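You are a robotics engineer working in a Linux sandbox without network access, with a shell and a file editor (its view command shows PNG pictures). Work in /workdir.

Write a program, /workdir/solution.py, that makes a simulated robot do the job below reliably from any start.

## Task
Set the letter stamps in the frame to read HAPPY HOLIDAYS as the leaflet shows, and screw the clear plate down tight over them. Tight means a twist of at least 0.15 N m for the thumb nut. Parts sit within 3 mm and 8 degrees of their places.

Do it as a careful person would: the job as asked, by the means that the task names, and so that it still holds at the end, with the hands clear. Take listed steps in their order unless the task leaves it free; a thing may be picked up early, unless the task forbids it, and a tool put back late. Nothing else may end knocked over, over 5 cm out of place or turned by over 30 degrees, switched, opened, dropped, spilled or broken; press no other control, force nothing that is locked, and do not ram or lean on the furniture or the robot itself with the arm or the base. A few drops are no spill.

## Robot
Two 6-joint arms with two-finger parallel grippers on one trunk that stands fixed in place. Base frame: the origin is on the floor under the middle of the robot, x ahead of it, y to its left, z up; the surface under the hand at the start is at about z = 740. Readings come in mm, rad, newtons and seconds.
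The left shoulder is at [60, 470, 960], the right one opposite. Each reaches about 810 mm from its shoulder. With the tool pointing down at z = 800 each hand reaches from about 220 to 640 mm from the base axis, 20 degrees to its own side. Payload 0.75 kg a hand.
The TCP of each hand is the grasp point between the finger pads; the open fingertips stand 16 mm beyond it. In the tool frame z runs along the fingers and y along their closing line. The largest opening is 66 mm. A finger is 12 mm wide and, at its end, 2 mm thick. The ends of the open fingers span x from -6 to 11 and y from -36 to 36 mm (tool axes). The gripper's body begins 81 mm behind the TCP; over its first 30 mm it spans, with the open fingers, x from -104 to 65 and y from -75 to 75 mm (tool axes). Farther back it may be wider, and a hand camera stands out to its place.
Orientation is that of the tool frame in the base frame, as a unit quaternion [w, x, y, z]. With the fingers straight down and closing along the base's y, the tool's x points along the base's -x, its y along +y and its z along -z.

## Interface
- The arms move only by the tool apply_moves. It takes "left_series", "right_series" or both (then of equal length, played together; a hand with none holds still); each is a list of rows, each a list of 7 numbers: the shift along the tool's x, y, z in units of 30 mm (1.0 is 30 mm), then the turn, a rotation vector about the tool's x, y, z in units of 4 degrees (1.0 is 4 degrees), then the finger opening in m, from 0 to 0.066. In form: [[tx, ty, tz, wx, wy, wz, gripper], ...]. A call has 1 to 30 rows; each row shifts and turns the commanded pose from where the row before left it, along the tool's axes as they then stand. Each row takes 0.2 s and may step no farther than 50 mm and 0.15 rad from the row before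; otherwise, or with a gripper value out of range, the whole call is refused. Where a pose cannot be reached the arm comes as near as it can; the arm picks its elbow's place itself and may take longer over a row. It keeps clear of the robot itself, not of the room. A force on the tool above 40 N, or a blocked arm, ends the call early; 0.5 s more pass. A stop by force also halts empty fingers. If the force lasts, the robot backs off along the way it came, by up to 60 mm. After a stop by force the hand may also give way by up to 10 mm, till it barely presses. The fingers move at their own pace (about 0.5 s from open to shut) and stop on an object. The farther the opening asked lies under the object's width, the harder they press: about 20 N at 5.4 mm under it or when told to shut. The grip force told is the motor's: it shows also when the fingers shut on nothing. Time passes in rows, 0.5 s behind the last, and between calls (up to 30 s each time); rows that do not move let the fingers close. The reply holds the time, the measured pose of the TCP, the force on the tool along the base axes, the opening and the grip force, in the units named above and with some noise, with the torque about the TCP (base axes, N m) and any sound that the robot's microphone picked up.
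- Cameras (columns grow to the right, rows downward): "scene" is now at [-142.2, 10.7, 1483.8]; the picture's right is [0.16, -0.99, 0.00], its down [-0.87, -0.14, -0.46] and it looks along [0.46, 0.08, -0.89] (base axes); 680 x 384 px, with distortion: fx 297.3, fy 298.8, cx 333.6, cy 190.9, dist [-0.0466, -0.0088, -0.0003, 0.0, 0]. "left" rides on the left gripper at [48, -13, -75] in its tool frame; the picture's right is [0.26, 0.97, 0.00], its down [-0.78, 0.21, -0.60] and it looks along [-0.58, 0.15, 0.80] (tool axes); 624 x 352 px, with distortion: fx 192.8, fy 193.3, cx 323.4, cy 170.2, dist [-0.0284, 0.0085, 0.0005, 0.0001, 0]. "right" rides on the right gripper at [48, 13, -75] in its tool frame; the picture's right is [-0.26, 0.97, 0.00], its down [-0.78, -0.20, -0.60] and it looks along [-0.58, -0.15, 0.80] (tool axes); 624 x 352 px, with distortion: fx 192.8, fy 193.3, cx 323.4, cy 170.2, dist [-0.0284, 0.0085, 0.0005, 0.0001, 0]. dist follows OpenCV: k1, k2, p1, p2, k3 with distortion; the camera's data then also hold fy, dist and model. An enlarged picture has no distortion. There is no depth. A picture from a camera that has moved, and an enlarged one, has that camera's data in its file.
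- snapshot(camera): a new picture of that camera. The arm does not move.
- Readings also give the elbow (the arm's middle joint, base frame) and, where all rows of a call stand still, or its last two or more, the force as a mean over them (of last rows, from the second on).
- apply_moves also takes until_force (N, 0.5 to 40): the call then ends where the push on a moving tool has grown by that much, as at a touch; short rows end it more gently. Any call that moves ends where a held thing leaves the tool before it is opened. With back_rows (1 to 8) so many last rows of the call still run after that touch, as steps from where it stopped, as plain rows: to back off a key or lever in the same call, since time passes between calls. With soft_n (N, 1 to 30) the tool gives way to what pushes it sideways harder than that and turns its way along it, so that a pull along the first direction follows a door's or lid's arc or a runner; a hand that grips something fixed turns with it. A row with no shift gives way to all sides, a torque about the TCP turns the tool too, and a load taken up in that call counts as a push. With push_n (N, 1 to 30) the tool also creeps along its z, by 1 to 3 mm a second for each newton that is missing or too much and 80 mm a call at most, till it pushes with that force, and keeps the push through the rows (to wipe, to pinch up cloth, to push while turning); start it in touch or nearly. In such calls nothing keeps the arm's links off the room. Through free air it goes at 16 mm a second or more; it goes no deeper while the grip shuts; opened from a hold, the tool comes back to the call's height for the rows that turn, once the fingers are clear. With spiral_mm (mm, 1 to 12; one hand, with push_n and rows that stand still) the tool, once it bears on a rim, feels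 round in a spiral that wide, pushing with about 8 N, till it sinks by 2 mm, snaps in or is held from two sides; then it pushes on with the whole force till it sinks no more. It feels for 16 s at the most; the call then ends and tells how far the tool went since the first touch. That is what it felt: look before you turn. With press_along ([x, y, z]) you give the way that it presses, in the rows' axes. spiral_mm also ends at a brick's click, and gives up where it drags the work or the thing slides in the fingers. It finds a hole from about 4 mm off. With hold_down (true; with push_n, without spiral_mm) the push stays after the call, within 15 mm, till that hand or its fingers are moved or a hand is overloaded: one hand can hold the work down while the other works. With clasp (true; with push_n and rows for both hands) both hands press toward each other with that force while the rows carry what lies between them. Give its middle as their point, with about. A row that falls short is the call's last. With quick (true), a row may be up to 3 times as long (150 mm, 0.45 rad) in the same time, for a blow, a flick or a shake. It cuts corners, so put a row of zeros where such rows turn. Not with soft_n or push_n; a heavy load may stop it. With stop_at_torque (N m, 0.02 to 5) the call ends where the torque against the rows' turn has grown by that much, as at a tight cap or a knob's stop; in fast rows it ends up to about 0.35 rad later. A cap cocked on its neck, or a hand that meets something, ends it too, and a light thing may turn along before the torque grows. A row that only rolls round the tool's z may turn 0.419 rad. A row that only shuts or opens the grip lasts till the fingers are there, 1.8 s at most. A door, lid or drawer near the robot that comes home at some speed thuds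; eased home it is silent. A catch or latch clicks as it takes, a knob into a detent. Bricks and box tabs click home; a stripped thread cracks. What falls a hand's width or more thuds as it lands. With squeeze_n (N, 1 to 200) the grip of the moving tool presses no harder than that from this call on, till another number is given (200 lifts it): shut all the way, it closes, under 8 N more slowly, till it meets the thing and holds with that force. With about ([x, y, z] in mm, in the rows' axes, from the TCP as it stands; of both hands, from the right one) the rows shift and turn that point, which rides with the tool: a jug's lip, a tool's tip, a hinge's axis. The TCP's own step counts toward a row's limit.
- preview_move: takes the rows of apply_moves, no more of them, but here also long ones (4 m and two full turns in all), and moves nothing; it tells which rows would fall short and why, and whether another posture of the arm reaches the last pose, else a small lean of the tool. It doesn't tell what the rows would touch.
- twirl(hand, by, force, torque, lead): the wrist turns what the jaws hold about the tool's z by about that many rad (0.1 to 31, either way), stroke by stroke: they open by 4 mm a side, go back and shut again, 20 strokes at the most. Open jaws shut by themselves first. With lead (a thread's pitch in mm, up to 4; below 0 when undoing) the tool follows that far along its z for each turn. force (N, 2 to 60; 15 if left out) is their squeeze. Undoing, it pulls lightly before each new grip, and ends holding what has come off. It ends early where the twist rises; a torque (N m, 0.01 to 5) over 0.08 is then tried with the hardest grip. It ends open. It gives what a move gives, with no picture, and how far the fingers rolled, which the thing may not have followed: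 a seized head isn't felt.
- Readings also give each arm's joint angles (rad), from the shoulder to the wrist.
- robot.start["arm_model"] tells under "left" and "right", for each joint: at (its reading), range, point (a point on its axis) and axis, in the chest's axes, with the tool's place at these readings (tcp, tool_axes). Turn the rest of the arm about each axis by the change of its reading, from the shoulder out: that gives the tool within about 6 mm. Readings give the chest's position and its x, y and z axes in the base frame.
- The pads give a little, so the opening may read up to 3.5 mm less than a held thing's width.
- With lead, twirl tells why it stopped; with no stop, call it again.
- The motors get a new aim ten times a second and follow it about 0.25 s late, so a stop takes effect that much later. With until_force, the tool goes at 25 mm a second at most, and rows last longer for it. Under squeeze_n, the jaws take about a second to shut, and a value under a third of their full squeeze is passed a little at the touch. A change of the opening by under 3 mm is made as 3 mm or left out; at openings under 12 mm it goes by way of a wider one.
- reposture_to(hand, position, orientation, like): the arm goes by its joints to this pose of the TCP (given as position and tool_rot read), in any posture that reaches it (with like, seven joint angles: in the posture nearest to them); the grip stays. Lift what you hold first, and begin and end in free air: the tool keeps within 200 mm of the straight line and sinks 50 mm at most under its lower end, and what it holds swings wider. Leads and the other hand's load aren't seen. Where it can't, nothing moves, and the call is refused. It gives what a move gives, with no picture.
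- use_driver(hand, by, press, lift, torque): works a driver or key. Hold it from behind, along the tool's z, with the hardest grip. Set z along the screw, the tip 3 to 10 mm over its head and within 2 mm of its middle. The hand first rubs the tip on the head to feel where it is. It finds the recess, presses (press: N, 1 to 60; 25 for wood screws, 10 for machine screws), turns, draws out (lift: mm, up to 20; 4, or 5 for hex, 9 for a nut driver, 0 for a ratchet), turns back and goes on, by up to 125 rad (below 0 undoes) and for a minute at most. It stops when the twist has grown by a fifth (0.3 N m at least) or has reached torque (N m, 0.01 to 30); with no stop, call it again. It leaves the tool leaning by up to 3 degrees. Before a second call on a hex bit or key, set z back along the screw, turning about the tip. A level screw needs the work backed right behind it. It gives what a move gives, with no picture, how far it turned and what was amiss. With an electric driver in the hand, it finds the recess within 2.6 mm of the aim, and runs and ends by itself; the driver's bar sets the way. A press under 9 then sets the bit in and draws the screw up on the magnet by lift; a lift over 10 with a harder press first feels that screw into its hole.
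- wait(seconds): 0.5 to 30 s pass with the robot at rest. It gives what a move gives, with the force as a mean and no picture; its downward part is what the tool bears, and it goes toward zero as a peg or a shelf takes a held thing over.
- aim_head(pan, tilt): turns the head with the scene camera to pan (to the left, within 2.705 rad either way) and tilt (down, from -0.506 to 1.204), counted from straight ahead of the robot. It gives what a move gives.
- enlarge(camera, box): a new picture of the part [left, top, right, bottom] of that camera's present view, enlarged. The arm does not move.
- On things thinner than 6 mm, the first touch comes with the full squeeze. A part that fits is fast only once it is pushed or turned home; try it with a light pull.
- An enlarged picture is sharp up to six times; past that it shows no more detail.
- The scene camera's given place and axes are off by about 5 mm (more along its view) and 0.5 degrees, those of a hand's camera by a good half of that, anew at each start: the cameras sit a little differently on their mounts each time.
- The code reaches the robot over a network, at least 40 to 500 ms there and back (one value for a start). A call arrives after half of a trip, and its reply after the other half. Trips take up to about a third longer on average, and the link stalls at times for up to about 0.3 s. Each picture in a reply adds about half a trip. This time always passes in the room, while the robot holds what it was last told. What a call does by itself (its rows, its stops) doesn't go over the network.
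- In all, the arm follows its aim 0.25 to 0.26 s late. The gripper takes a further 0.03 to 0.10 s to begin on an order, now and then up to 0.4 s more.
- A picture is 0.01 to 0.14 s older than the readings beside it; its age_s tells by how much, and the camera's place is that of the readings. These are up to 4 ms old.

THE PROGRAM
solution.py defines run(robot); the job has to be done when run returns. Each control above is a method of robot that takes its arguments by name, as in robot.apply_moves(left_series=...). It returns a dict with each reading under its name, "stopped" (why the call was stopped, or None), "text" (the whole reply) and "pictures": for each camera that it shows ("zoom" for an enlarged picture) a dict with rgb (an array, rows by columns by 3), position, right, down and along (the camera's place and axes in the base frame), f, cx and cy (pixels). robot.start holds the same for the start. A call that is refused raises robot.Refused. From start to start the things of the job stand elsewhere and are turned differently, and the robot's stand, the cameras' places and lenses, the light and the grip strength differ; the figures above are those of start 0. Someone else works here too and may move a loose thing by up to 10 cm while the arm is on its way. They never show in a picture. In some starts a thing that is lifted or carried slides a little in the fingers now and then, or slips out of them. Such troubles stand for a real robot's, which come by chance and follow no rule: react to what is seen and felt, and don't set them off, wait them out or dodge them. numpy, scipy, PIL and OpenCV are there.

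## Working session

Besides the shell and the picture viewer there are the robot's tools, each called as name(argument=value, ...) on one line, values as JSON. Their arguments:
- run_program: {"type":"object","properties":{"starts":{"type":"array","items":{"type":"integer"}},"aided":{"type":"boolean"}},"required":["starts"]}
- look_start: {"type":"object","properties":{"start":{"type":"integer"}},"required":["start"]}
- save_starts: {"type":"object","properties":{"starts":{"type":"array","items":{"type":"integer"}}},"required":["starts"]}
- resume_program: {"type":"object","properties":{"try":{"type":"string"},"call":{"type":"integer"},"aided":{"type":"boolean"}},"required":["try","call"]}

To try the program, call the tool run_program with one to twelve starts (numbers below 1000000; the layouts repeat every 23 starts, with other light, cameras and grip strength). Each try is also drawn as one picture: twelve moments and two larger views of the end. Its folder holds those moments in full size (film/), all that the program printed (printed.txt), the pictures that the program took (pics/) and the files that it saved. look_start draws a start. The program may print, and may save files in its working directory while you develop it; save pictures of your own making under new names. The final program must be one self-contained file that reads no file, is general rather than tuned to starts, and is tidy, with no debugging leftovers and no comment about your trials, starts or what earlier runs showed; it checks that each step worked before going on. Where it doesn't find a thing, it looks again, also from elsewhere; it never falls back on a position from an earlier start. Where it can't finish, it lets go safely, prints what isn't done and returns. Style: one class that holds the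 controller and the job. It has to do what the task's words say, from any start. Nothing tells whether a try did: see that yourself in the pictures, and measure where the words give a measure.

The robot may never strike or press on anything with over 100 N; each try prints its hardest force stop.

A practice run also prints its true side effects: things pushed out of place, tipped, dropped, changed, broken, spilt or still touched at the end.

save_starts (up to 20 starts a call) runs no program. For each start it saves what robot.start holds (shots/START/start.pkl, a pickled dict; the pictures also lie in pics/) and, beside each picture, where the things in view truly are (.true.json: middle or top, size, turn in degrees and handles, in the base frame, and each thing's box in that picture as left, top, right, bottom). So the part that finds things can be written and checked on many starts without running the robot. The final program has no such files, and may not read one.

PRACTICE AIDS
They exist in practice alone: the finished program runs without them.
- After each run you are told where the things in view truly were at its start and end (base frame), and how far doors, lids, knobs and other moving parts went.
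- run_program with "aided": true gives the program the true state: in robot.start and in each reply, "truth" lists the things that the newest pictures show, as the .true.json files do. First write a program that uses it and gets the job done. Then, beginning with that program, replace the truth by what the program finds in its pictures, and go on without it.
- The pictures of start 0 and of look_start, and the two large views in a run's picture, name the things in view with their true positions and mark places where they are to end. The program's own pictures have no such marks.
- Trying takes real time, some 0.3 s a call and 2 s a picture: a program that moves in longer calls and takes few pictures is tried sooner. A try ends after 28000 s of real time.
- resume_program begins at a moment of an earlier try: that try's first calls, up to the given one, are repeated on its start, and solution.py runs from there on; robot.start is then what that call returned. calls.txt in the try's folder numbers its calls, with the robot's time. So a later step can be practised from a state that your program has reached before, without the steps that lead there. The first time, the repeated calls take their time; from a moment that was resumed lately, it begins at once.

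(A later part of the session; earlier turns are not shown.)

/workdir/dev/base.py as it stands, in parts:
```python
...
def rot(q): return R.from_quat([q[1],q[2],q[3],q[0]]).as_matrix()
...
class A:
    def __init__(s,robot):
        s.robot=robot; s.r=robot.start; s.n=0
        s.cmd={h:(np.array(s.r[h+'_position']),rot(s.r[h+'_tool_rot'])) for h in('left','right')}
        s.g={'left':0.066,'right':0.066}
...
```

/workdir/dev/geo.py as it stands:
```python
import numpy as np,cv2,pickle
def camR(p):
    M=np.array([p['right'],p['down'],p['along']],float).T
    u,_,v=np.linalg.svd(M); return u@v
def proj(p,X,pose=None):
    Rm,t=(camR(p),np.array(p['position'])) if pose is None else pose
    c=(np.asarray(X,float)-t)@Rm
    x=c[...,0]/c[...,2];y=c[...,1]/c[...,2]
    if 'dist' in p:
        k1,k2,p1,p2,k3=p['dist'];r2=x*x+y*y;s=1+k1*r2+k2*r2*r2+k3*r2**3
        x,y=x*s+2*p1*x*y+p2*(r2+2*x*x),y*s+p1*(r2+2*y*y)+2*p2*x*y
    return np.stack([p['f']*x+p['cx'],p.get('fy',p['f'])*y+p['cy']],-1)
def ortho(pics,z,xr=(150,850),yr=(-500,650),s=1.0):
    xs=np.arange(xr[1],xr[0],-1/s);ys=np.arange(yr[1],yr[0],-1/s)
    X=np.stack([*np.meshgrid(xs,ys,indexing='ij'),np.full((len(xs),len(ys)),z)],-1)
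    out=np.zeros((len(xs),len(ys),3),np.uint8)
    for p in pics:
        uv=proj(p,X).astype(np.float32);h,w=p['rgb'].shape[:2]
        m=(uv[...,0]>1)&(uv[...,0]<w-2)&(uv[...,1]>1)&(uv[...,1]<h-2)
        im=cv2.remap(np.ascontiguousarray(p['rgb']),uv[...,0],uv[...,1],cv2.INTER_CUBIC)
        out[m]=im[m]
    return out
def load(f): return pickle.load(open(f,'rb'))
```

run_program(starts=[9])

```text
start 9: the program ran to its end; ended at 80 s after 77 calls; force stops 0; side effects: none; picture: runs/006_start9/film.png
truly, at the start (base frame, mm): stamp frame middle [494.0, 119.0, 764.0], turned -109.0 degrees; red letter stamp middle [460.0, 565.0, 755.0], turned -85.0 degrees; red letter stamp middle [600.0, 404.0, 764.0], turned -90.0 degrees; blue letter stamp middle [600.0, 356.0, 764.0], turned -90.0 degrees; green letter stamp middle [617.0, 127.0, 755.0], turned -71.0 degrees; green letter stamp middle [358.0, 519.0, 755.0], turned 20.0 degrees; yellow letter stamp middle [550.0, 404.0, 764.0], turned -90.0 degrees; purple letter stamp middle [550.0, 356.0, 764.0], turned -90.0 degrees; orange letter stamp middle [685.0, 390.0, 755.0], turned -12.0 degrees; pink letter stamp middle [382.0, 367.0, 755.0], turned -173.0 degrees; pink letter stamp middle [500.0, 404.0, 764.0], turned -90.0 degrees; teal letter stamp middle [500.0, 356.0, 764.0], turned -90.0 degrees; brown letter stamp middle [606.0, 230.0, 755.0], turned 24.0 degrees; brown letter stamp middle [583.0, -321.0, 755.0], turned 64.0 degrees; clear keeper plate middle [576.0, -137.0, 774.0], turned -88.0 degrees; thumb nut middle [670.0, -157.0, 747.0], turned -163.0 degrees
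truly, at the end (base frame, mm): stamp frame middle [494.0, 119.0, 764.0], turned -109.0 degrees; red letter stamp middle [460.0, 565.0, 755.0], turned -85.0 degrees; red letter stamp middle [600.0, 404.0, 764.0], turned -90.0 degrees; blue letter stamp middle [600.0, 356.0, 764.0], turned -90.0 degrees; green letter stamp middle [617.0, 127.0, 755.0], turned -71.0 degrees; green letter stamp middle [358.0, 519.0, 755.0], turned 20.0 degrees; yellow letter stamp middle [550.0, 404.0, 764.0], turned -90.0 degrees; purple letter stamp middle [550.0, 356.0, 764.0], turned -90.0 degrees; orange letter stamp middle [685.0, 390.0, 755.0], turned -12.0 degrees; pink letter stamp middle [382.0, 367.0, 755.0], turned -173.0 degrees; pink letter stamp middle [500.0, 404.0, 764.0], turned -90.0 degrees; teal letter stamp middle [500.0, 356.0, 764.0], turned -90.0 degrees; brown letter stamp middle [606.0, 230.0, 755.0], turned 24.0 degrees; brown letter stamp middle [583.0, -321.0, 755.0], turned 64.0 degrees; clear keeper plate middle [576.0, -137.0, 774.0], turned -88.0 degrees; thumb nut middle [670.0, -157.0, 747.0], turned -163.0 degrees
left [300. 300. 950.] err [ 2.9  0.3 -2.4] [0.56 0.32 0.34] F [5.5, -3.7, 1.3] gap 66.0 0.0 t 10.4 None
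left [300. 300. 950.] err [ 2.5  0.2 -1.9] [0.39 0.13 0.09] F [4.8, -3.6, 0.5] gap 40.0 0.2 t 13.0 None
left [300. 300. 950.] err [ 2.1  0.2 -2.3] [0.42 0.24 0.09] F [3.9, -2.7, 0.1] gap 30.0 0.1 t 15.6 None
left [300. 300. 950.] err [ 1.8  0.2 -2.3] [0.42 0.24 0.2 ] F [2.8, -3.4, -0.6] gap 18.0 0.1 t 18.1 None
left [300. 300. 950.] err [ 1.9  0.3 -2.7] [0.25 0.05 0.2 ] F [5.7, -2.6, 0.3] gap 0.0 26.3 t 20.8 None
left [400. 200. 900.] err [-0.5  3.9  1.9] [ 0.24 -0.42  0.2 ] F [-7.7, 6.5, -1.0] gap 66.0 0.0 t 23.2 None
left [470. 150. 850.] err [-0.4  0.2  1.3] [ 0.27 -0.24 -0.03] F [-4.9, 2.3, 1.8] gap 66.0 0.0 t 25.1 None
left [480. 130. 820.] err [ -0.5   3.3 -14.2] [1.39 1.32 0.1 ] F [9.4, -6.1, -2.2] gap 66.0 0.1 t 27.9 None
left [470. 130. 850.] err [0.2 0.2 1.3] [ 0.46 -0.34 -0.46] F [-3.7, 2.6, 0.6] gap 66.0 0.0 t 31.0 None
left [480. 130. 850.] err [0.4 0.7 1.6] [ 0.24 -0.24  0.16] F [-11.3, 8.9, -0.3] gap 66.0 0.0 t 35.5 None
left [382. 367. 800.] err [-0.4 -1.5 -5. ] [ 0.23  0.57 -0.46] F [7.5, -2.4, -3.4] gap 66.0 0.0 t 40.0 None
left [370. 367. 800.] err [ 4.  -1.8  2.9] [-0.36 -0.38  0.01] F [3.8, -0.1, -0.2] gap 66.0 0.0 t 43.4 None
left [358. 519. 800.] err [-0.1 -3.9  2.3] [-0.57 -0.34 -0.11] F [-6.8, -1.5, 0.9] gap 66.0 0.0 t 47.4 None
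left [358. 519. 900.] err [-3.4 -3.6 -8.2] [-0.8   1.03 -0.46] F [-1.2, -0.3, -5.6] gap 66.0 0.1 t 49.9 None
right [ 350. -300.  950.] err [-2.6 -1.6  2.4] [ 1.06  0.05 -0.45] F [-6.1, -3.8, -0.9] gap 66.0 0.1 t 59.2 None
right [ 350. -300.  950.] err [-2.2 -1.2  2.2] [1.17 0.08 0.02] F [-4.9, -4.0, -0.8] gap 30.0 0.0 t 61.8 None
right [ 350. -300.  950.] err [-1.5 -0.3  1.7] [ 1.03  0.16 -0.09] F [-4.2, -4.1, -2.2] gap 0.0 26.2 t 64.4 None
right [ 420. -180.  800.] err [-1.6  0.4  4.6] [0.66 0.18 0.13] F [-6.5, -6.0, 2.6] gap 66.0 0.1 t 67.6 None
right [ 410. -190.  800.] err [-0.5  0.4 -7.4] [-1.39  3.28 -0.24] F [6.0, 4.2, -4.5] gap 66.0 0.0 t 70.9 None
right [ 570. -140.  850.] err [-0.5  4.9 -3.3] [-0.8   2.39  0.56] F [-13.0, -9.2, -0.8] gap 66.0 0.1 t 74.4 None
right [ 570. -140.  850.] err [-0.2  6.1 -3.7] [-0.78  2.58  0.29] F [-12.3, -5.9, -0.2] gap 66.0 0.0 t 79.0 None
```

```bash
cd /workdir; cat > tools/pm.py <<'EOF'
import sys,cv2,numpy as np,pickle
# pm.py out cols scale dir names...
a=sys.argv; cols=int(a[2]); sc=float(a[3]); ims=[]
for n in a[5:]:
    i=pickle.load(open(f'{a[4]}/{n}.pkl','rb'))['pic']['rgb'][...,::-1]
    i=cv2.resize(np.ascontiguousarray(i),None,fx=sc,fy=sc,interpolation=cv2.INTER_CUBIC if sc>1 else cv2.INTER_AREA)
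    cv2.putText(i,n,(3,12),0,0.45,(0,255,255),1); ims.append(i)
h=max(i.shape[0] for i in ims); w=max(i.shape[1] for i in ims)
M=np.zeros(((len(ims)+cols-1)//cols*h,cols*w,3),np.uint8)
for k,i in enumerate(ims): M[k//cols*h:k//cols*h+i.shape[0],k%cols*w:k%cols*w+i.shape[1]]=i
cv2.imwrite(a[1],M)
EOF
python3 tools/pm.py view/a.png 3 1 runs/006_start9 L_g66 L_g18 L_g0 L_gz30 L_gz18 L_gz0 L0 Lz0 Lzz0 L3 Lz3 Lzz3;  python3 tools/pm.py view/b.png 3 1 runs/006_start9 L4 Lzz4 Lzz5 Rzz0 Rzz1 Rz2 Rz3 S0 S1
```

```text
(no output)
```

View /workdir/view/a.png

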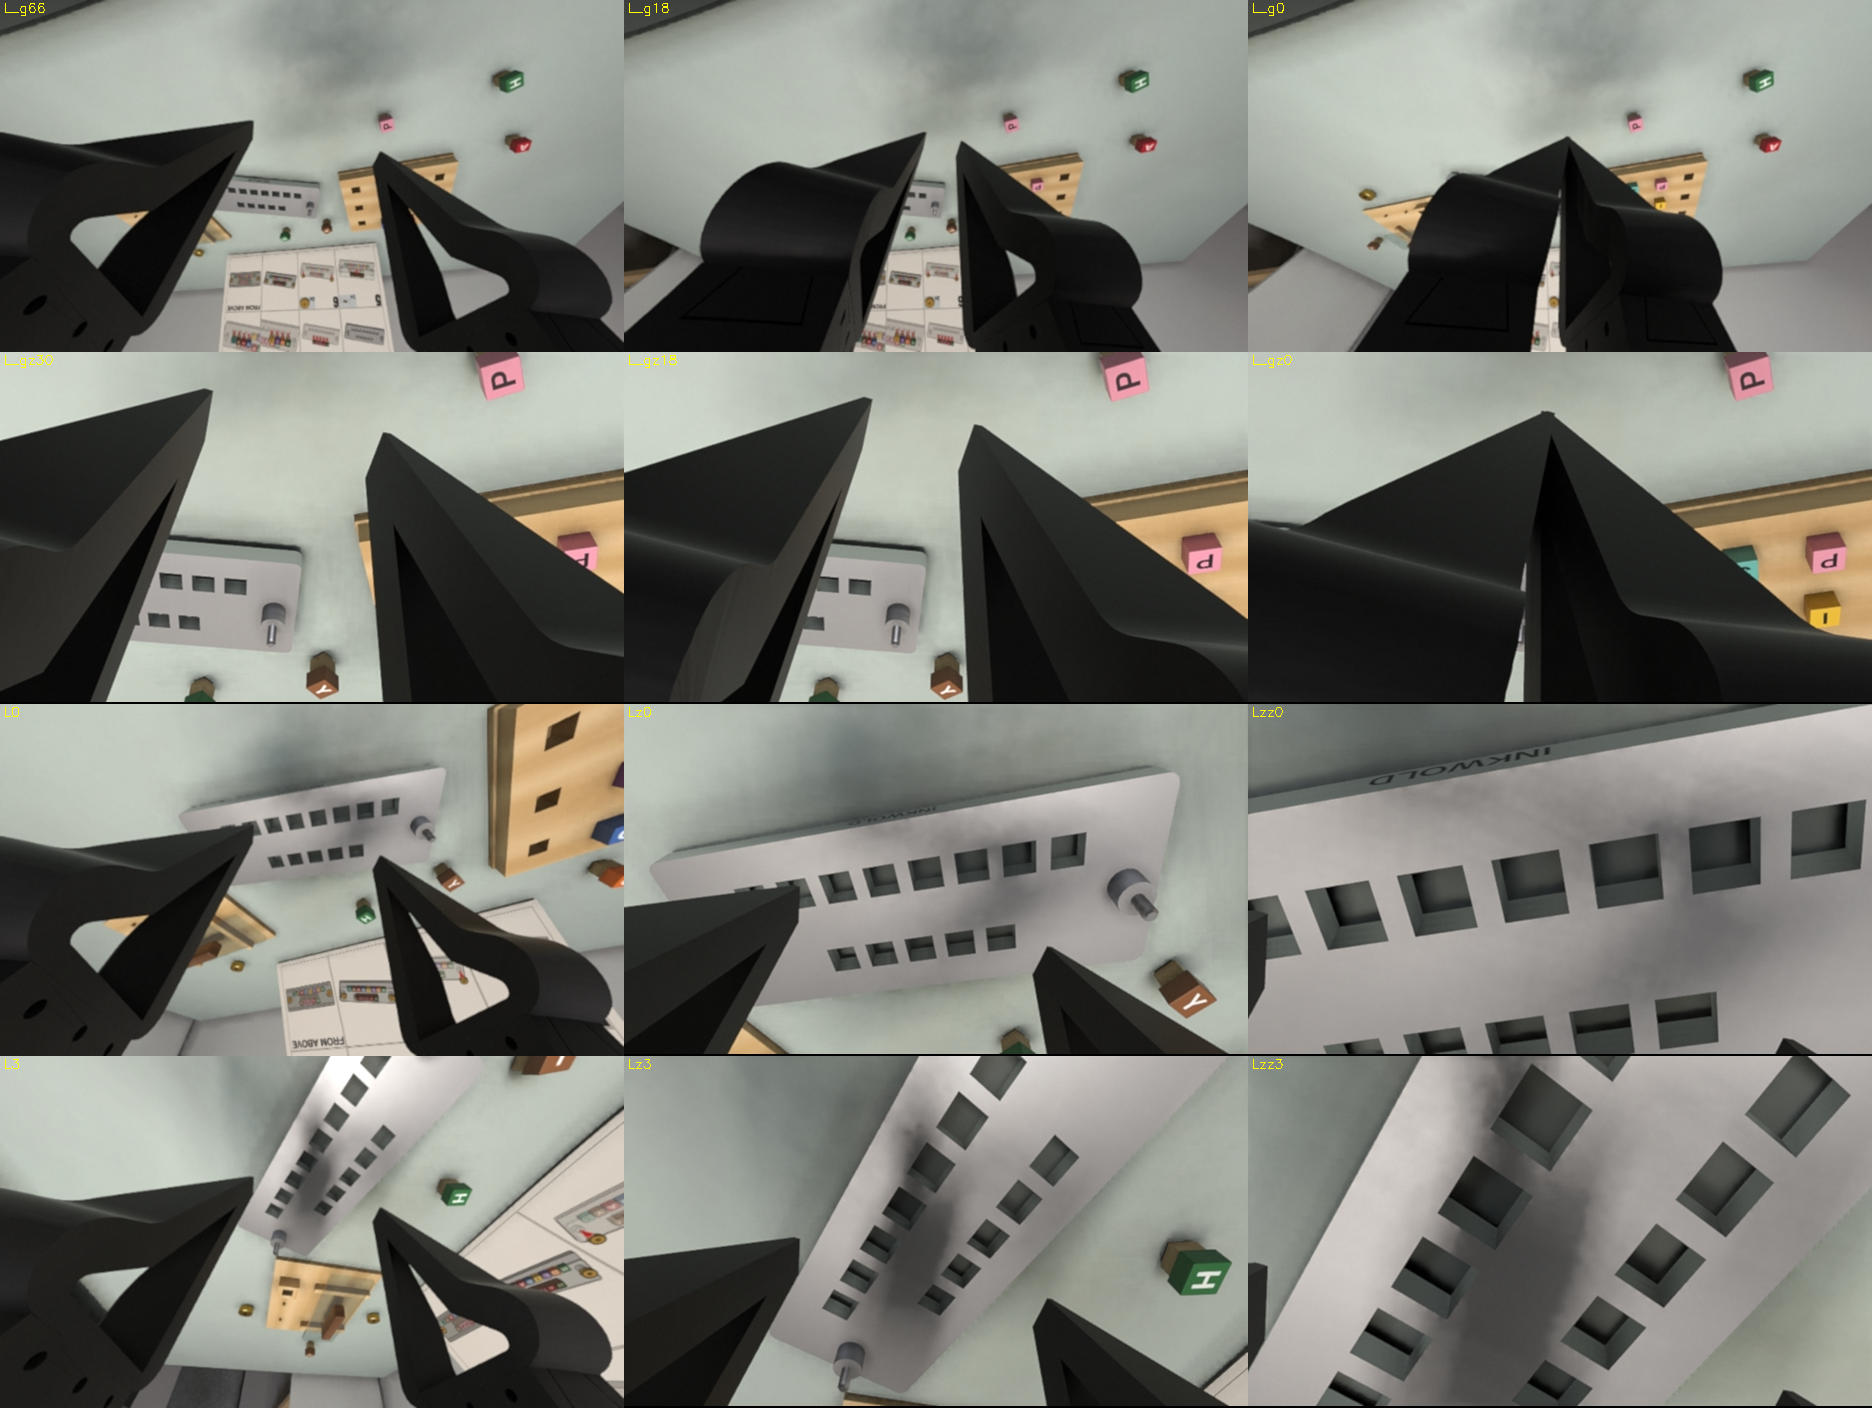

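View /workdir/view/b.png

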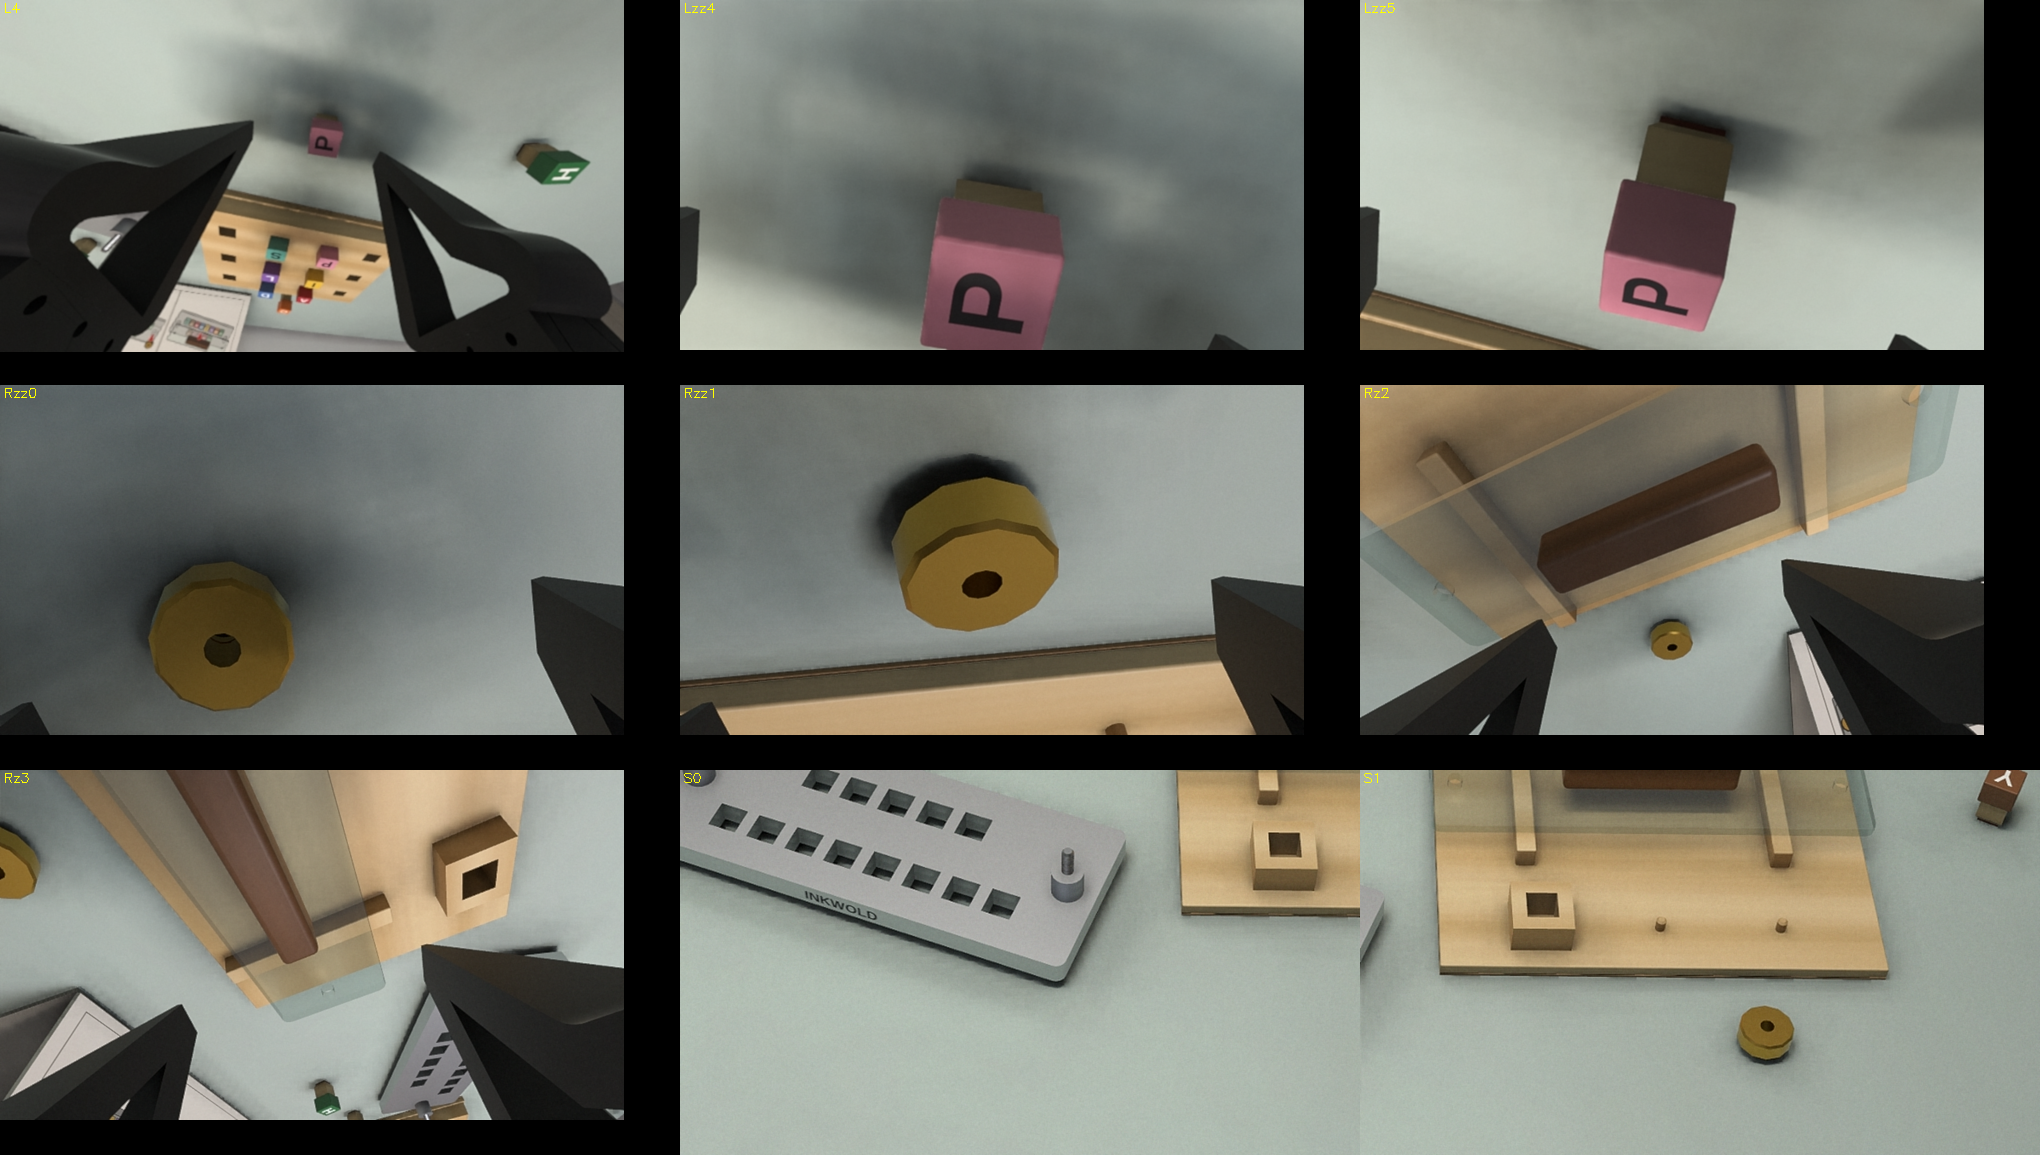

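```bash
cd /workdir; cat > dev/edge.py <<'EOF'
import numpy as np,cv2
from scipy.spatial.transform import Rotation as R
from scipy.ndimage import map_coordinates,gaussian_filter
from scipy.optimize import least_squares
from geo import *
def seg(a,b,n,t0=.15,t1=.85):
    a=np.array(a,float);b=np.array(b,float);t=np.linspace(t0,t1,n)[:,None]
    return np.hstack([a+(b-a)*t,np.repeat([(b-a)/np.linalg.norm(b-a)],n,0)])
def rect(cx,cy,w,h,z,n=4,t0=.15,t1=.85):
    c=[(cx-w/2,cy-h/2,z),(cx+w/2,cy-h/2,z),(cx+w/2,cy+h/2,z),(cx-w/2,cy+h/2,z)]
    return np.vstack([seg(c[i],c[(i+1)%4],n,t0,t1) for i in range(4)])
def circ(cx,cy,r,z,n=24,a0=0,a1=360):
    a=np.radians(np.linspace(a0,a1,n,endpoint=False))
    return np.stack([cx+r*np.cos(a),cy+r*np.sin(a),z+0*a,-np.sin(a),np.cos(a),0*a],1)
def search(pic,E,pose,rad,sig=0.8):
    uv=proj(pic,E[:,:3],pose);d=proj(pic,E[:,:3]+0.1*E[:,3:],pose)-uv
    d/=np.linalg.norm(d,axis=1,keepdims=True);n=np.stack([d[:,1],-d[:,0]],1)
    im=cv2.GaussianBlur(np.sqrt(pic['rgb'].astype(np.float32)),(0,0),sig)
    s=np.arange(-rad-1,rad+1.01,.5)
    P=uv[:,None]+n[:,None]*s[None,:,None]
    V=0
    for o in(-1.5,0,1.5):
        Q=(P+o*d[:,None]).astype(np.float32); V=V+cv2.remap(im,Q[...,0],Q[...,1],cv2.INTER_LINEAR)/3
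    G=np.linalg.norm(V[:,2:]-V[:,:-2],axis=2);s=s[1:-1]
    k=np.argmax((G*(1-.5*(s/rad)**2))[:,1:-1],1)+1;i=np.arange(len(k))
    a,b,c=G[i,k-1],G[i,k],G[i,k+1]
    off=s[k]+.5*np.clip(.5*(a-c)/(a-2*b+c-1e-9),-1,1)
    h,w=im.shape[:2]
    ok=(b>.25)&(b>=a)&(b>=c)&(uv[:,0]>rad+2)&(uv[:,0]<w-rad-3)&(uv[:,1]>rad+2)&(uv[:,1]<h-rad-3)
    return uv+n*off[:,None],n,ok
def draw(pic,E,pose,sc=2,ok=None):
    im=cv2.resize(np.ascontiguousarray(pic['rgb'][...,::-1]),None,fx=sc,fy=sc,interpolation=cv2.INTER_CUBIC)
    for j,u in enumerate(proj(pic,E[:,:3],pose)):
        if abs(u).max()<5000: cv2.circle(im,tuple(np.round(((u+.5)*sc-.5)*16).astype(int)),16,(0,0,255) if ok is None or ok[j] else (255,0,0),-1,cv2.LINE_AA,4)
    return im
def Rz(d): return R.from_euler('z',d,degrees=True).as_matrix()
EOF
python3 - <<'EOF'
import sys; sys.path.insert(0,'dev')
from edge import *
np.set_printoptions(precision=2,suppress=True,linewidth=200)
D='runs/006_start9/'
# ortho view of the frame in its own axes
pics=[load('runs/005_start9/t%d.pkl'%k)['pic'] for k in range(6)]+[load(D+'S0.pkl')['pic']]
Rf=Rz(-109);c=np.array([494,119,740.])
s=5;xs=np.arange(-130,130,1/s);ys=np.arange(60,-60,-1/s)
X=np.stack([*np.meshgrid(xs,ys),np.full((len(ys),len(xs)),18.)],-1)@Rf.T+c
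out=np.zeros(X.shape,np.uint8)
for p in pics:
    uv=proj(p,X).astype(np.float32);h,w=p['rgb'].shape[:2]
    m=(uv[...,0]>1)&(uv[...,0]<w-2)&(uv[...,1]>1)&(uv[...,1]<h-2)
    out[m]=cv2.remap(np.ascontiguousarray(p['rgb']),uv[...,0],uv[...,1],cv2.INTER_CUBIC)[m]
out=out[...,::-1].copy()
for x in range(-120,121,20): cv2.line(out,((x+130)*s,0),((x+130)*s,600),(0,0,255),1);cv2.putText(out,str(x),((x+130)*s,12),0,.4,(0,0,0))
for y in range(-40,41,20): cv2.line(out,(0,(60-y)*s),(1300,(60-y)*s),(0,0,255),1)
cv2.imwrite('view/a.png',out)
EOF
```

```text
(no output)
```

View /workdir/view/a.png

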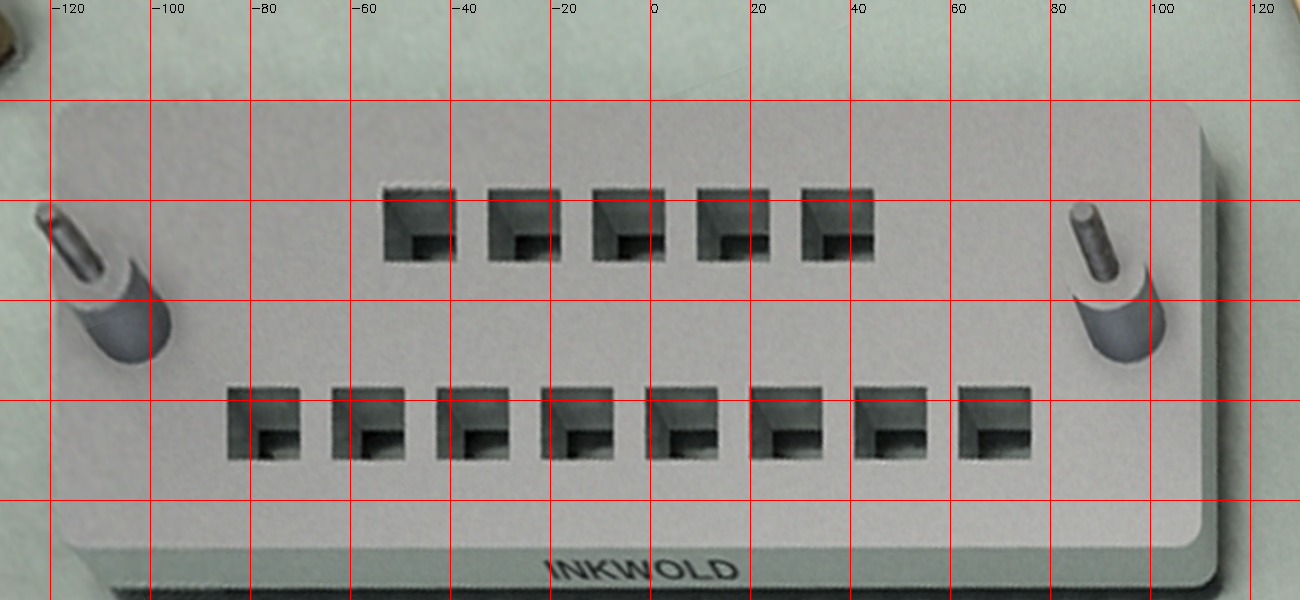

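```bash
cd /workdir; cat > dev/m1.py <<'EOF'
import sys; sys.path.insert(0,'dev')
from edge import *
np.set_printoptions(precision=2,suppress=True,linewidth=200)
D='runs/006_start9/'
H=[((i-2)*21,20) for i in range(5)]+[((i-3.5)*21,-20) for i in range(8)]
def holes(w,z=0): return np.vstack([rect(x,y,w,w,z) for x,y in H])
Rf=Rz(-109);c=np.array([494,119,756.])
def fit(pic,pose,w0=14.5):
    Rm,t=pose;w=w0
    for rad in (12,8,6,4,3,3):
        E=holes(w);q,n,ok=search(pic,E,(Rm,t),rad)
        def res(x):
            return (((proj(pic,holes(w+x[6]*(rad<5))[:,:3],(R.from_rotvec(x[:3]/100).as_matrix()@Rm,t+x[3:6]))-q)*n).sum(1))[ok]
        r=least_squares(res,np.zeros(7),loss='cauchy',f_scale=rad/8);x=r.x
        Rm=R.from_rotvec(x[:3]/100).as_matrix()@Rm;t=t+x[3:6];w+=x[6]*(rad<5)
    return (Rm,t),w,np.median(abs(r.fun)),ok
def coarse(pic,pose):
    g=cv2.cvtColor(pic['rgb'],cv2.COLOR_RGB2GRAY).astype(np.float32);g=np.log(g+5)
    best=[]
    Hh=np.array([(x,y,0) for x,y in H],float)
    for a in range(-8,9,2):
      for dz in (-6,0,6):
        for dx in range(-20,21,2):
          for dy in range(-20,21,2):
            pp=(Rz(a)@pose[0],Rz(a)@pose[1]+[dx,dy,dz])
            P=Hh[:,None]+np.array([(5,5,0),(-5,5,0),(5,-5,0),(-5,-5,0),(10.5,0,0),(-10.5,0,0),(0,10,0),(0,-10,0)])
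            u=proj(pic,P,pp).astype(np.float32);v=cv2.remap(g,u[...,0],u[...,1],cv2.INTER_LINEAR,borderMode=cv2.BORDER_REPLICATE)
            best.append((np.clip(v[:,4:].min(1)-v[:,:4].max(1),0,.5).sum(),a,dx,dy,dz))
    _,a,dx,dy,dz=max(best);return (Rz(a)@pose[0],Rz(a)@pose[1]+[dx,dy,dz])
if __name__=='__main__':
  ims=[];poses={}
  for k in range(4):
    pic=load(D+'Lz%d.pkl'%k)['pic']
    p0=(Rf.T@camR(pic),Rf.T@(pic['position']-c))
    p=coarse(pic,p0)
    for nm in ('Lz%d','Lzz%d'):
        pic=load(D+nm%k+'.pkl')['pic']
        p,w,e,ok=fit(pic,p);poses[nm%k]=p
        print(nm%k,'w %.2f e %.2f'%(w,e),ok.sum(),'dpos',Rf@(p[1]-p0[1]),'drot',np.degrees(R.from_matrix(Rf@p[0]@p0[0].T@Rf.T).as_rotvec()))
        if nm=='Lz%d':
            E=np.vstack([holes(w),rect(0,0,230,90,0,30,0,1),rect(0,0,230,90,-12,30,0,1)]+[circ(s*100,0,r,z) for s in(-1,1) for r,z in((8,0),(8,14),(3,14),(3,31))])
            ims.append(draw(pic,E,p,1.5))
  pickle.dump(poses,open('dev/poses9.pkl','wb'))
  cv2.imwrite('view/a.png',np.vstack([np.hstack(ims[:2]),np.hstack(ims[2:])]))
EOF
python3 dev/m1.py
```

```text
Lz0 w 14.39 e 0.06 192 dpos [-5.33  0.67 -5.51] drot [-2.3  -1.83  1.56]
Lzz0 w 14.59 e 0.05 148 dpos [-5.43  0.61 -5.65] drot [-2.3  -1.85  1.55]
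Lz1 w 14.46 e 0.08 193 dpos [-5.49 -0.83 -4.1 ] drot [-2.41 -1.58  1.66]
Lzz1 w 14.60 e 0.15 119 dpos [-5.3  -0.83 -3.92] drot [-2.41 -1.42  1.63]
Lz2 w 14.42 e 0.08 200 dpos [-7.6  -1.54 -3.63] drot [-2.2  -1.51  1.5 ]
Lzz2 w 14.60 e 0.08 150 dpos [-7.64 -1.68 -3.85] drot [-2.19 -1.53  1.5 ]
Lz3 w 14.44 e 0.07 178 dpos [-2.95  1.49 -5.99] drot [-2.75 -2.04  1.49]
Lzz3 w 14.62 e 0.07 137 dpos [-2.71  1.25 -5.85] drot [-2.65 -1.95  1.47]
```

View /workdir/view/a.png

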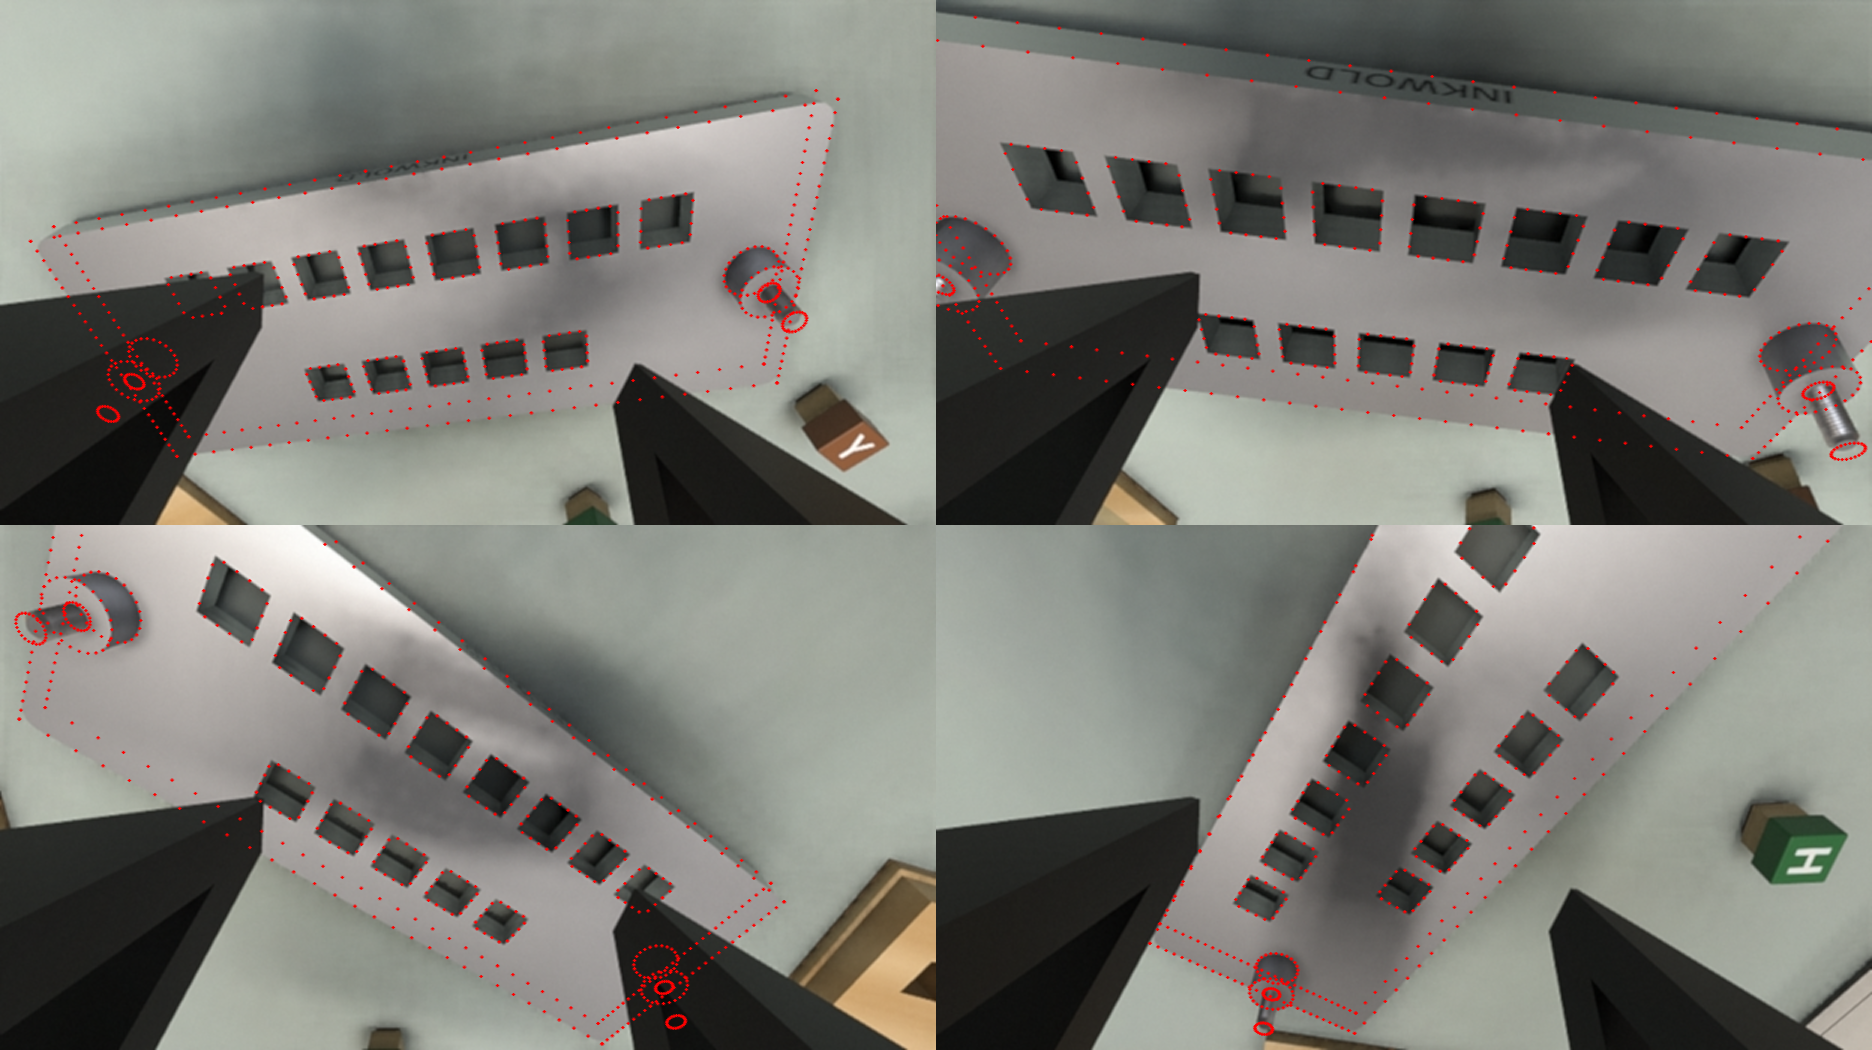

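```bash
cd /workdir; cat > dev/m2.py <<'EOF'
import sys; sys.path.insert(0,'dev')
from edge import *
from base import rot
np.set_printoptions(precision=3,suppress=True,linewidth=200)
D='runs/006_start9/'
out=[]
for h,n,g in (('left','L_gz66',66),('left','L_gz30',30),('right','R_gz66',66),('right','R_gz30',30)):
    d=load(D+n+'.pkl');pic=d['pic'];Rt=rot(d['r'][h+'_tool_rot']);pt=np.array(d['r'][h+'_position'])
    pose=(Rt.T@camR(pic),Rt.T@(pic['position']-pt))
    print(n,pose[1],pose[0].T.ravel(),pic['f'],pic['cx'],pic['cy'])
    row=[]
    for sgn in (-1,1):
        s=10;xs=np.arange(-20,25,1/s);zs=np.arange(-30,25,1/s)
        xx,zz=np.meshgrid(xs,zs);X=np.stack([xx,0*xx+sgn*g/2,zz],-1)
        uv=proj(pic,X,pose).astype(np.float32)
        im=cv2.remap(np.ascontiguousarray(pic['rgb'][...,::-1]),uv[...,0],uv[...,1],cv2.INTER_CUBIC)
        im=(255*(im/255.)**.5).astype(np.uint8)
        for x in range(-20,25,5): cv2.line(im,((x+20)*s,0),((x+20)*s,999),(0,0,255) if x else (0,255,0),1)
        for z in range(-30,25,5): cv2.line(im,(0,(z+30)*s),(999,(z+30)*s),(0,0,255) if z else (0,255,0),1)
        cv2.putText(im,n+' %d'%sgn,(3,12),0,0.45,(0,255,255),1)
        row.append(im)
    out+=row
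cv2.imwrite('view/a.png',np.vstack([np.hstack(out[:4]),np.hstack(out[4:])]))
EOF
python3 dev/m2.py
```

```text
L_gz66 [ 48.78  -13.007 -74.802] [ 0.255  0.967  0.001 -0.776  0.206 -0.596 -0.576  0.151  0.803] 572.5 310.1 159.3
L_gz30 [ 48.727 -13.2   -75.101] [ 0.256  0.967  0.002 -0.775  0.207 -0.597 -0.577  0.152  0.802] 572.5 310.1 159.3
R_gz66 [ 48.277  12.279 -74.82 ] [-0.254  0.967 -0.    -0.776 -0.204 -0.596 -0.577 -0.152  0.803] 572.5 310.1 159.3
R_gz30 [ 48.238  12.654 -75.02 ] [-0.257  0.966  0.001 -0.776 -0.206 -0.596 -0.576 -0.154  0.803] 572.5 310.1 159.3
```

View /workdir/view/a.png

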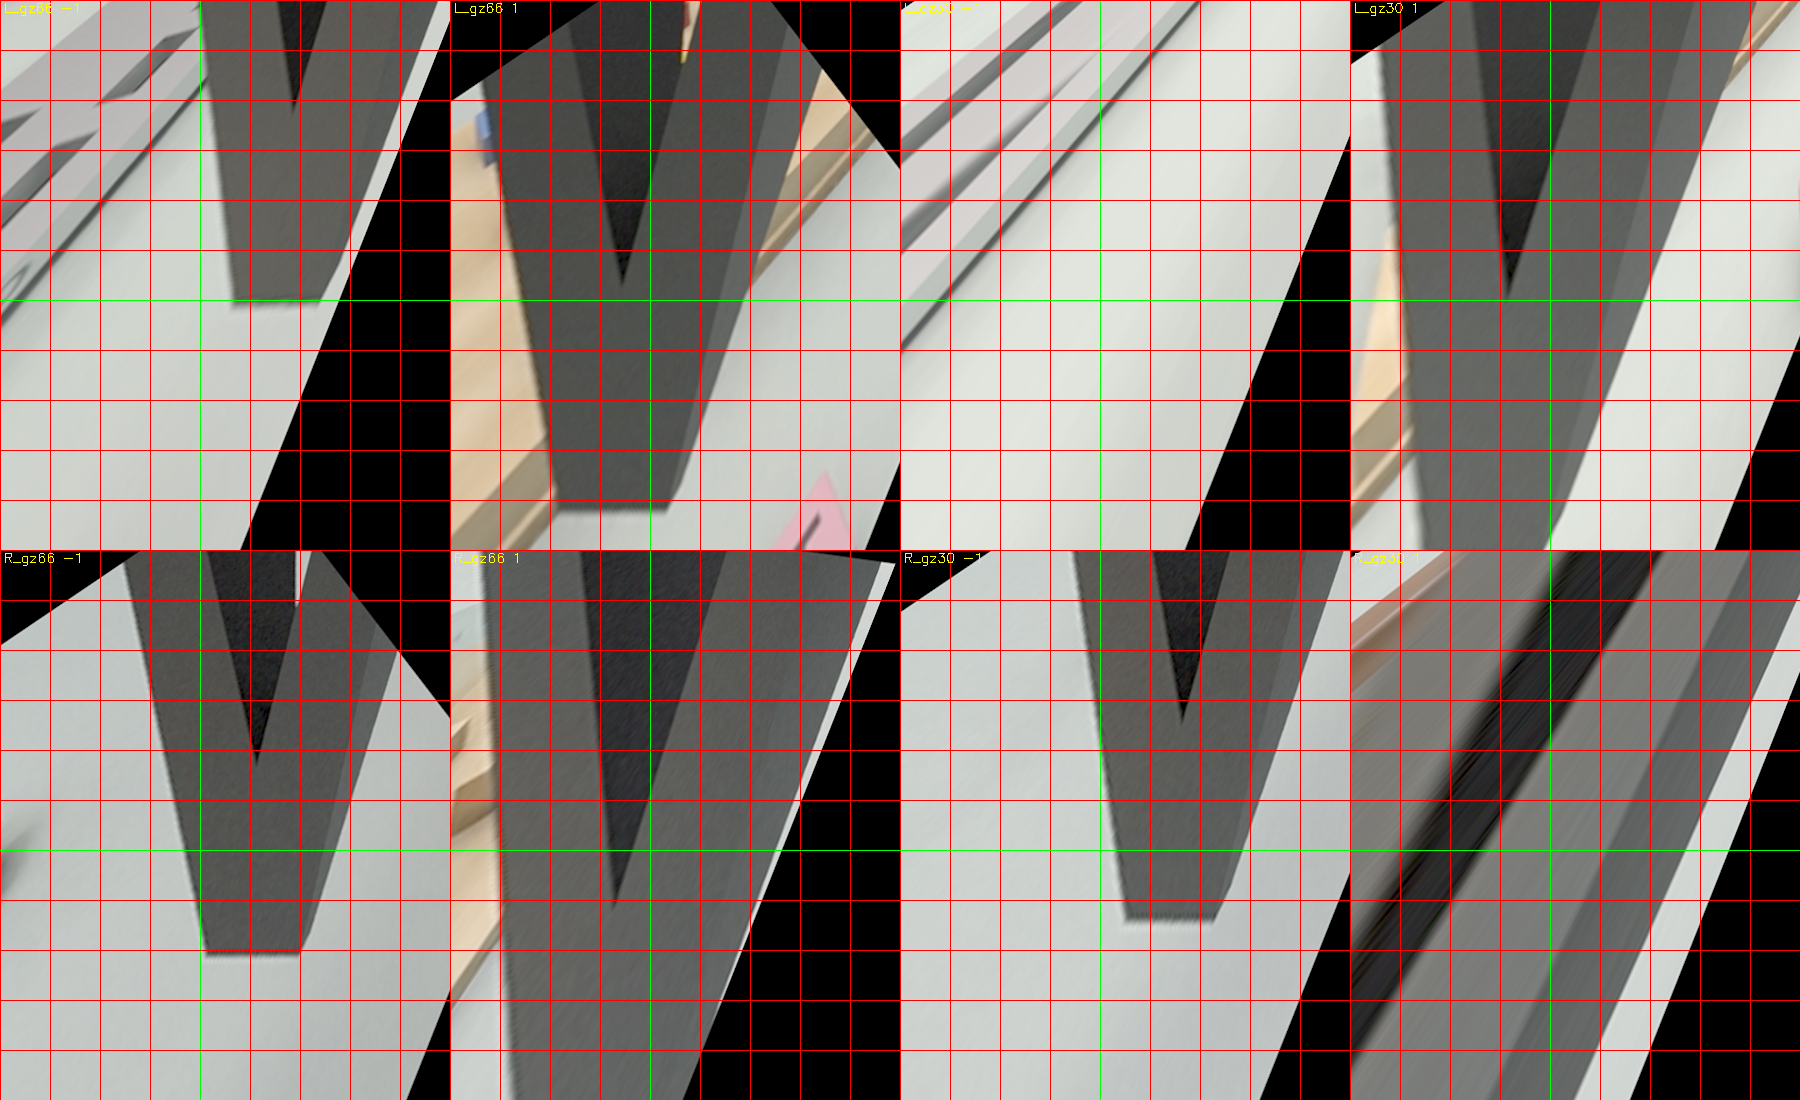

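```bash
cd /workdir; cat > dev/m3.py <<'EOF'
import sys; sys.path.insert(0,'dev')
from edge import *
from base import rot
np.set_printoptions(precision=3,suppress=True,linewidth=200)
D='runs/006_start9/'
def nominal(h):
    s=1 if h=='left' else -1
    M=np.array([[.255*s,.967,0],[-.776,.205*s,-.596],[-.577,.152*s,.803]]).T
    u,_,v=np.linalg.svd(M);return u@v,np.array([48.5,-12.8*s,-75])
def model(sh,g):
    xa,xb,zt,th,k1,m1,k2,k3,m3=sh;E=[]
    for s in(-1,1):
        y=s*g/2;A=np.array([xa,y,zt]);B=np.array([xb,y,zt]);C=B+[0,s*th,0]
        E+=[seg(A,A+30*np.array([-k1,s*m1,-1]),16,.05,1),seg(A,B,8),seg(C,C+25*np.array([k3,s*m3,-1]),16,.05,1),seg(B,C,2,.35,.65),seg(B,B+30*np.array([k2,s*m1,-1]),8,.2,1)]
    return np.vstack(E)
data=[(h,g,load(D+'%s_gz%d.pkl'%(h[0].upper(),g))['pic']) for h,g in(('left',66),('left',40),('left',30),('left',18),('right',66),('right',30))]
sh=np.array([-4.5,5.5,14,1.2,.18,.03,.3,.3,.5])
cam={h:nominal(h) for h in('left','right')}
for h in cam:
    best=[]
    ds=[(g,p,cv2.distanceTransform((cv2.Canny(((p['rgb'].max(2)<75)*255).astype(np.uint8),50,100)==0).astype(np.uint8),cv2.DIST_L2,3)) for hh,g,p in data if hh==h]
    ms={g:model(sh,g) for g,_,_ in ds}
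    for d in np.mgrid[-6:6.1:.75,-6:6.1:.5,-6:6.1:.75].reshape(3,-1).T:
        c=0
        for g,p,dt in ds:
            u=proj(p,ms[g][:,:3],(cam[h][0],cam[h][1]+d)).astype(np.float32)[None]
            c+=np.minimum(cv2.remap(dt,u[...,0],u[...,1],1,borderMode=cv2.BORDER_REPLICATE),8).sum()
        best.append((c,*d))
    print(h,min(best));cam[h]=(cam[h][0],cam[h][1]+min(best)[1:])
for rad in(10,8,6,4,3,3,3):
    obs=[search(p,model(sh,g),cam[h],rad) for h,g,p in data]
    def un(x): return sh+x[:9],{h:(R.from_rotvec(x[9+6*i:12+6*i]/100).as_matrix()@cam[h][0],cam[h][1]+x[12+6*i:15+6*i]) for i,h in enumerate(cam)}
    def res(x):
        s2,c2=un(x)
        r=[(((proj(p,model(s2,g)[:,:3],c2[h])-q)*n).sum(1))[ok] for (h,g,p),(q,n,ok) in zip(data,obs)]
        for h in cam: r+=[np.degrees(R.from_matrix(c2[h][0]@nominal(h)[0].T).as_rotvec())*.7,(c2[h][1]-nominal(h)[1])*.1]
        return np.concatenate(r)
    r=least_squares(res,np.zeros(21),loss='cauchy',f_scale=rad/8);sh,cam=un(r.x)
    print(rad,sh,np.median(abs(r.fun)))
for h in cam: print(h,cam[h][1]-nominal(h)[1],np.degrees(R.from_matrix(cam[h][0]@nominal(h)[0].T).as_rotvec()))
ims=[]
for h,g,p in data:
    p=dict(p,rgb=(255*(p['rgb']/255.)**.5).astype(np.uint8));ims.append(draw(p,model(sh,g),cam[h],1))
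cv2.imwrite('view/a.png',np.vstack([np.hstack(ims[:3]),np.hstack(ims[3:])]))
EOF
python3 dev/m3.py
```

```text
left (np.float32(1476.4257), np.float64(1.5), np.float64(3.5), np.float64(1.5))
right (np.float32(680.1315), np.float64(-1.5), np.float64(3.0), np.float64(-3.0))
10 [-3.379  6.599 15.312  1.488  0.341  0.089  0.199  0.194  0.411] 0.15314175596836488
8 [ 1.125 11.049 17.664  1.575  0.418  0.099  0.136  0.142  0.433] 0.17867359357168722
6 [ 4.014 13.922 18.965  1.577  0.456  0.101  0.104  0.112  0.428] 0.15389517410939563
4 [ 5.042 14.947 19.389  1.579  0.469  0.102  0.093  0.101  0.427] 0.14736652174606663
3 [ 5.244 15.134 19.498  1.592  0.471  0.101  0.091  0.099  0.426] 0.13570073912442443
3 [ 5.733 15.627 19.682  1.608  0.478  0.102  0.086  0.094  0.425] 0.1340360808966966
3 [ 5.749 15.639 19.737  1.578  0.476  0.101  0.086  0.094  0.424] 0.13245970806030527
left [1.    2.558 1.469] [-0.292  6.232 -0.151]
right [-1.     3.414 -1.469] [0.213 5.86  0.048]
```

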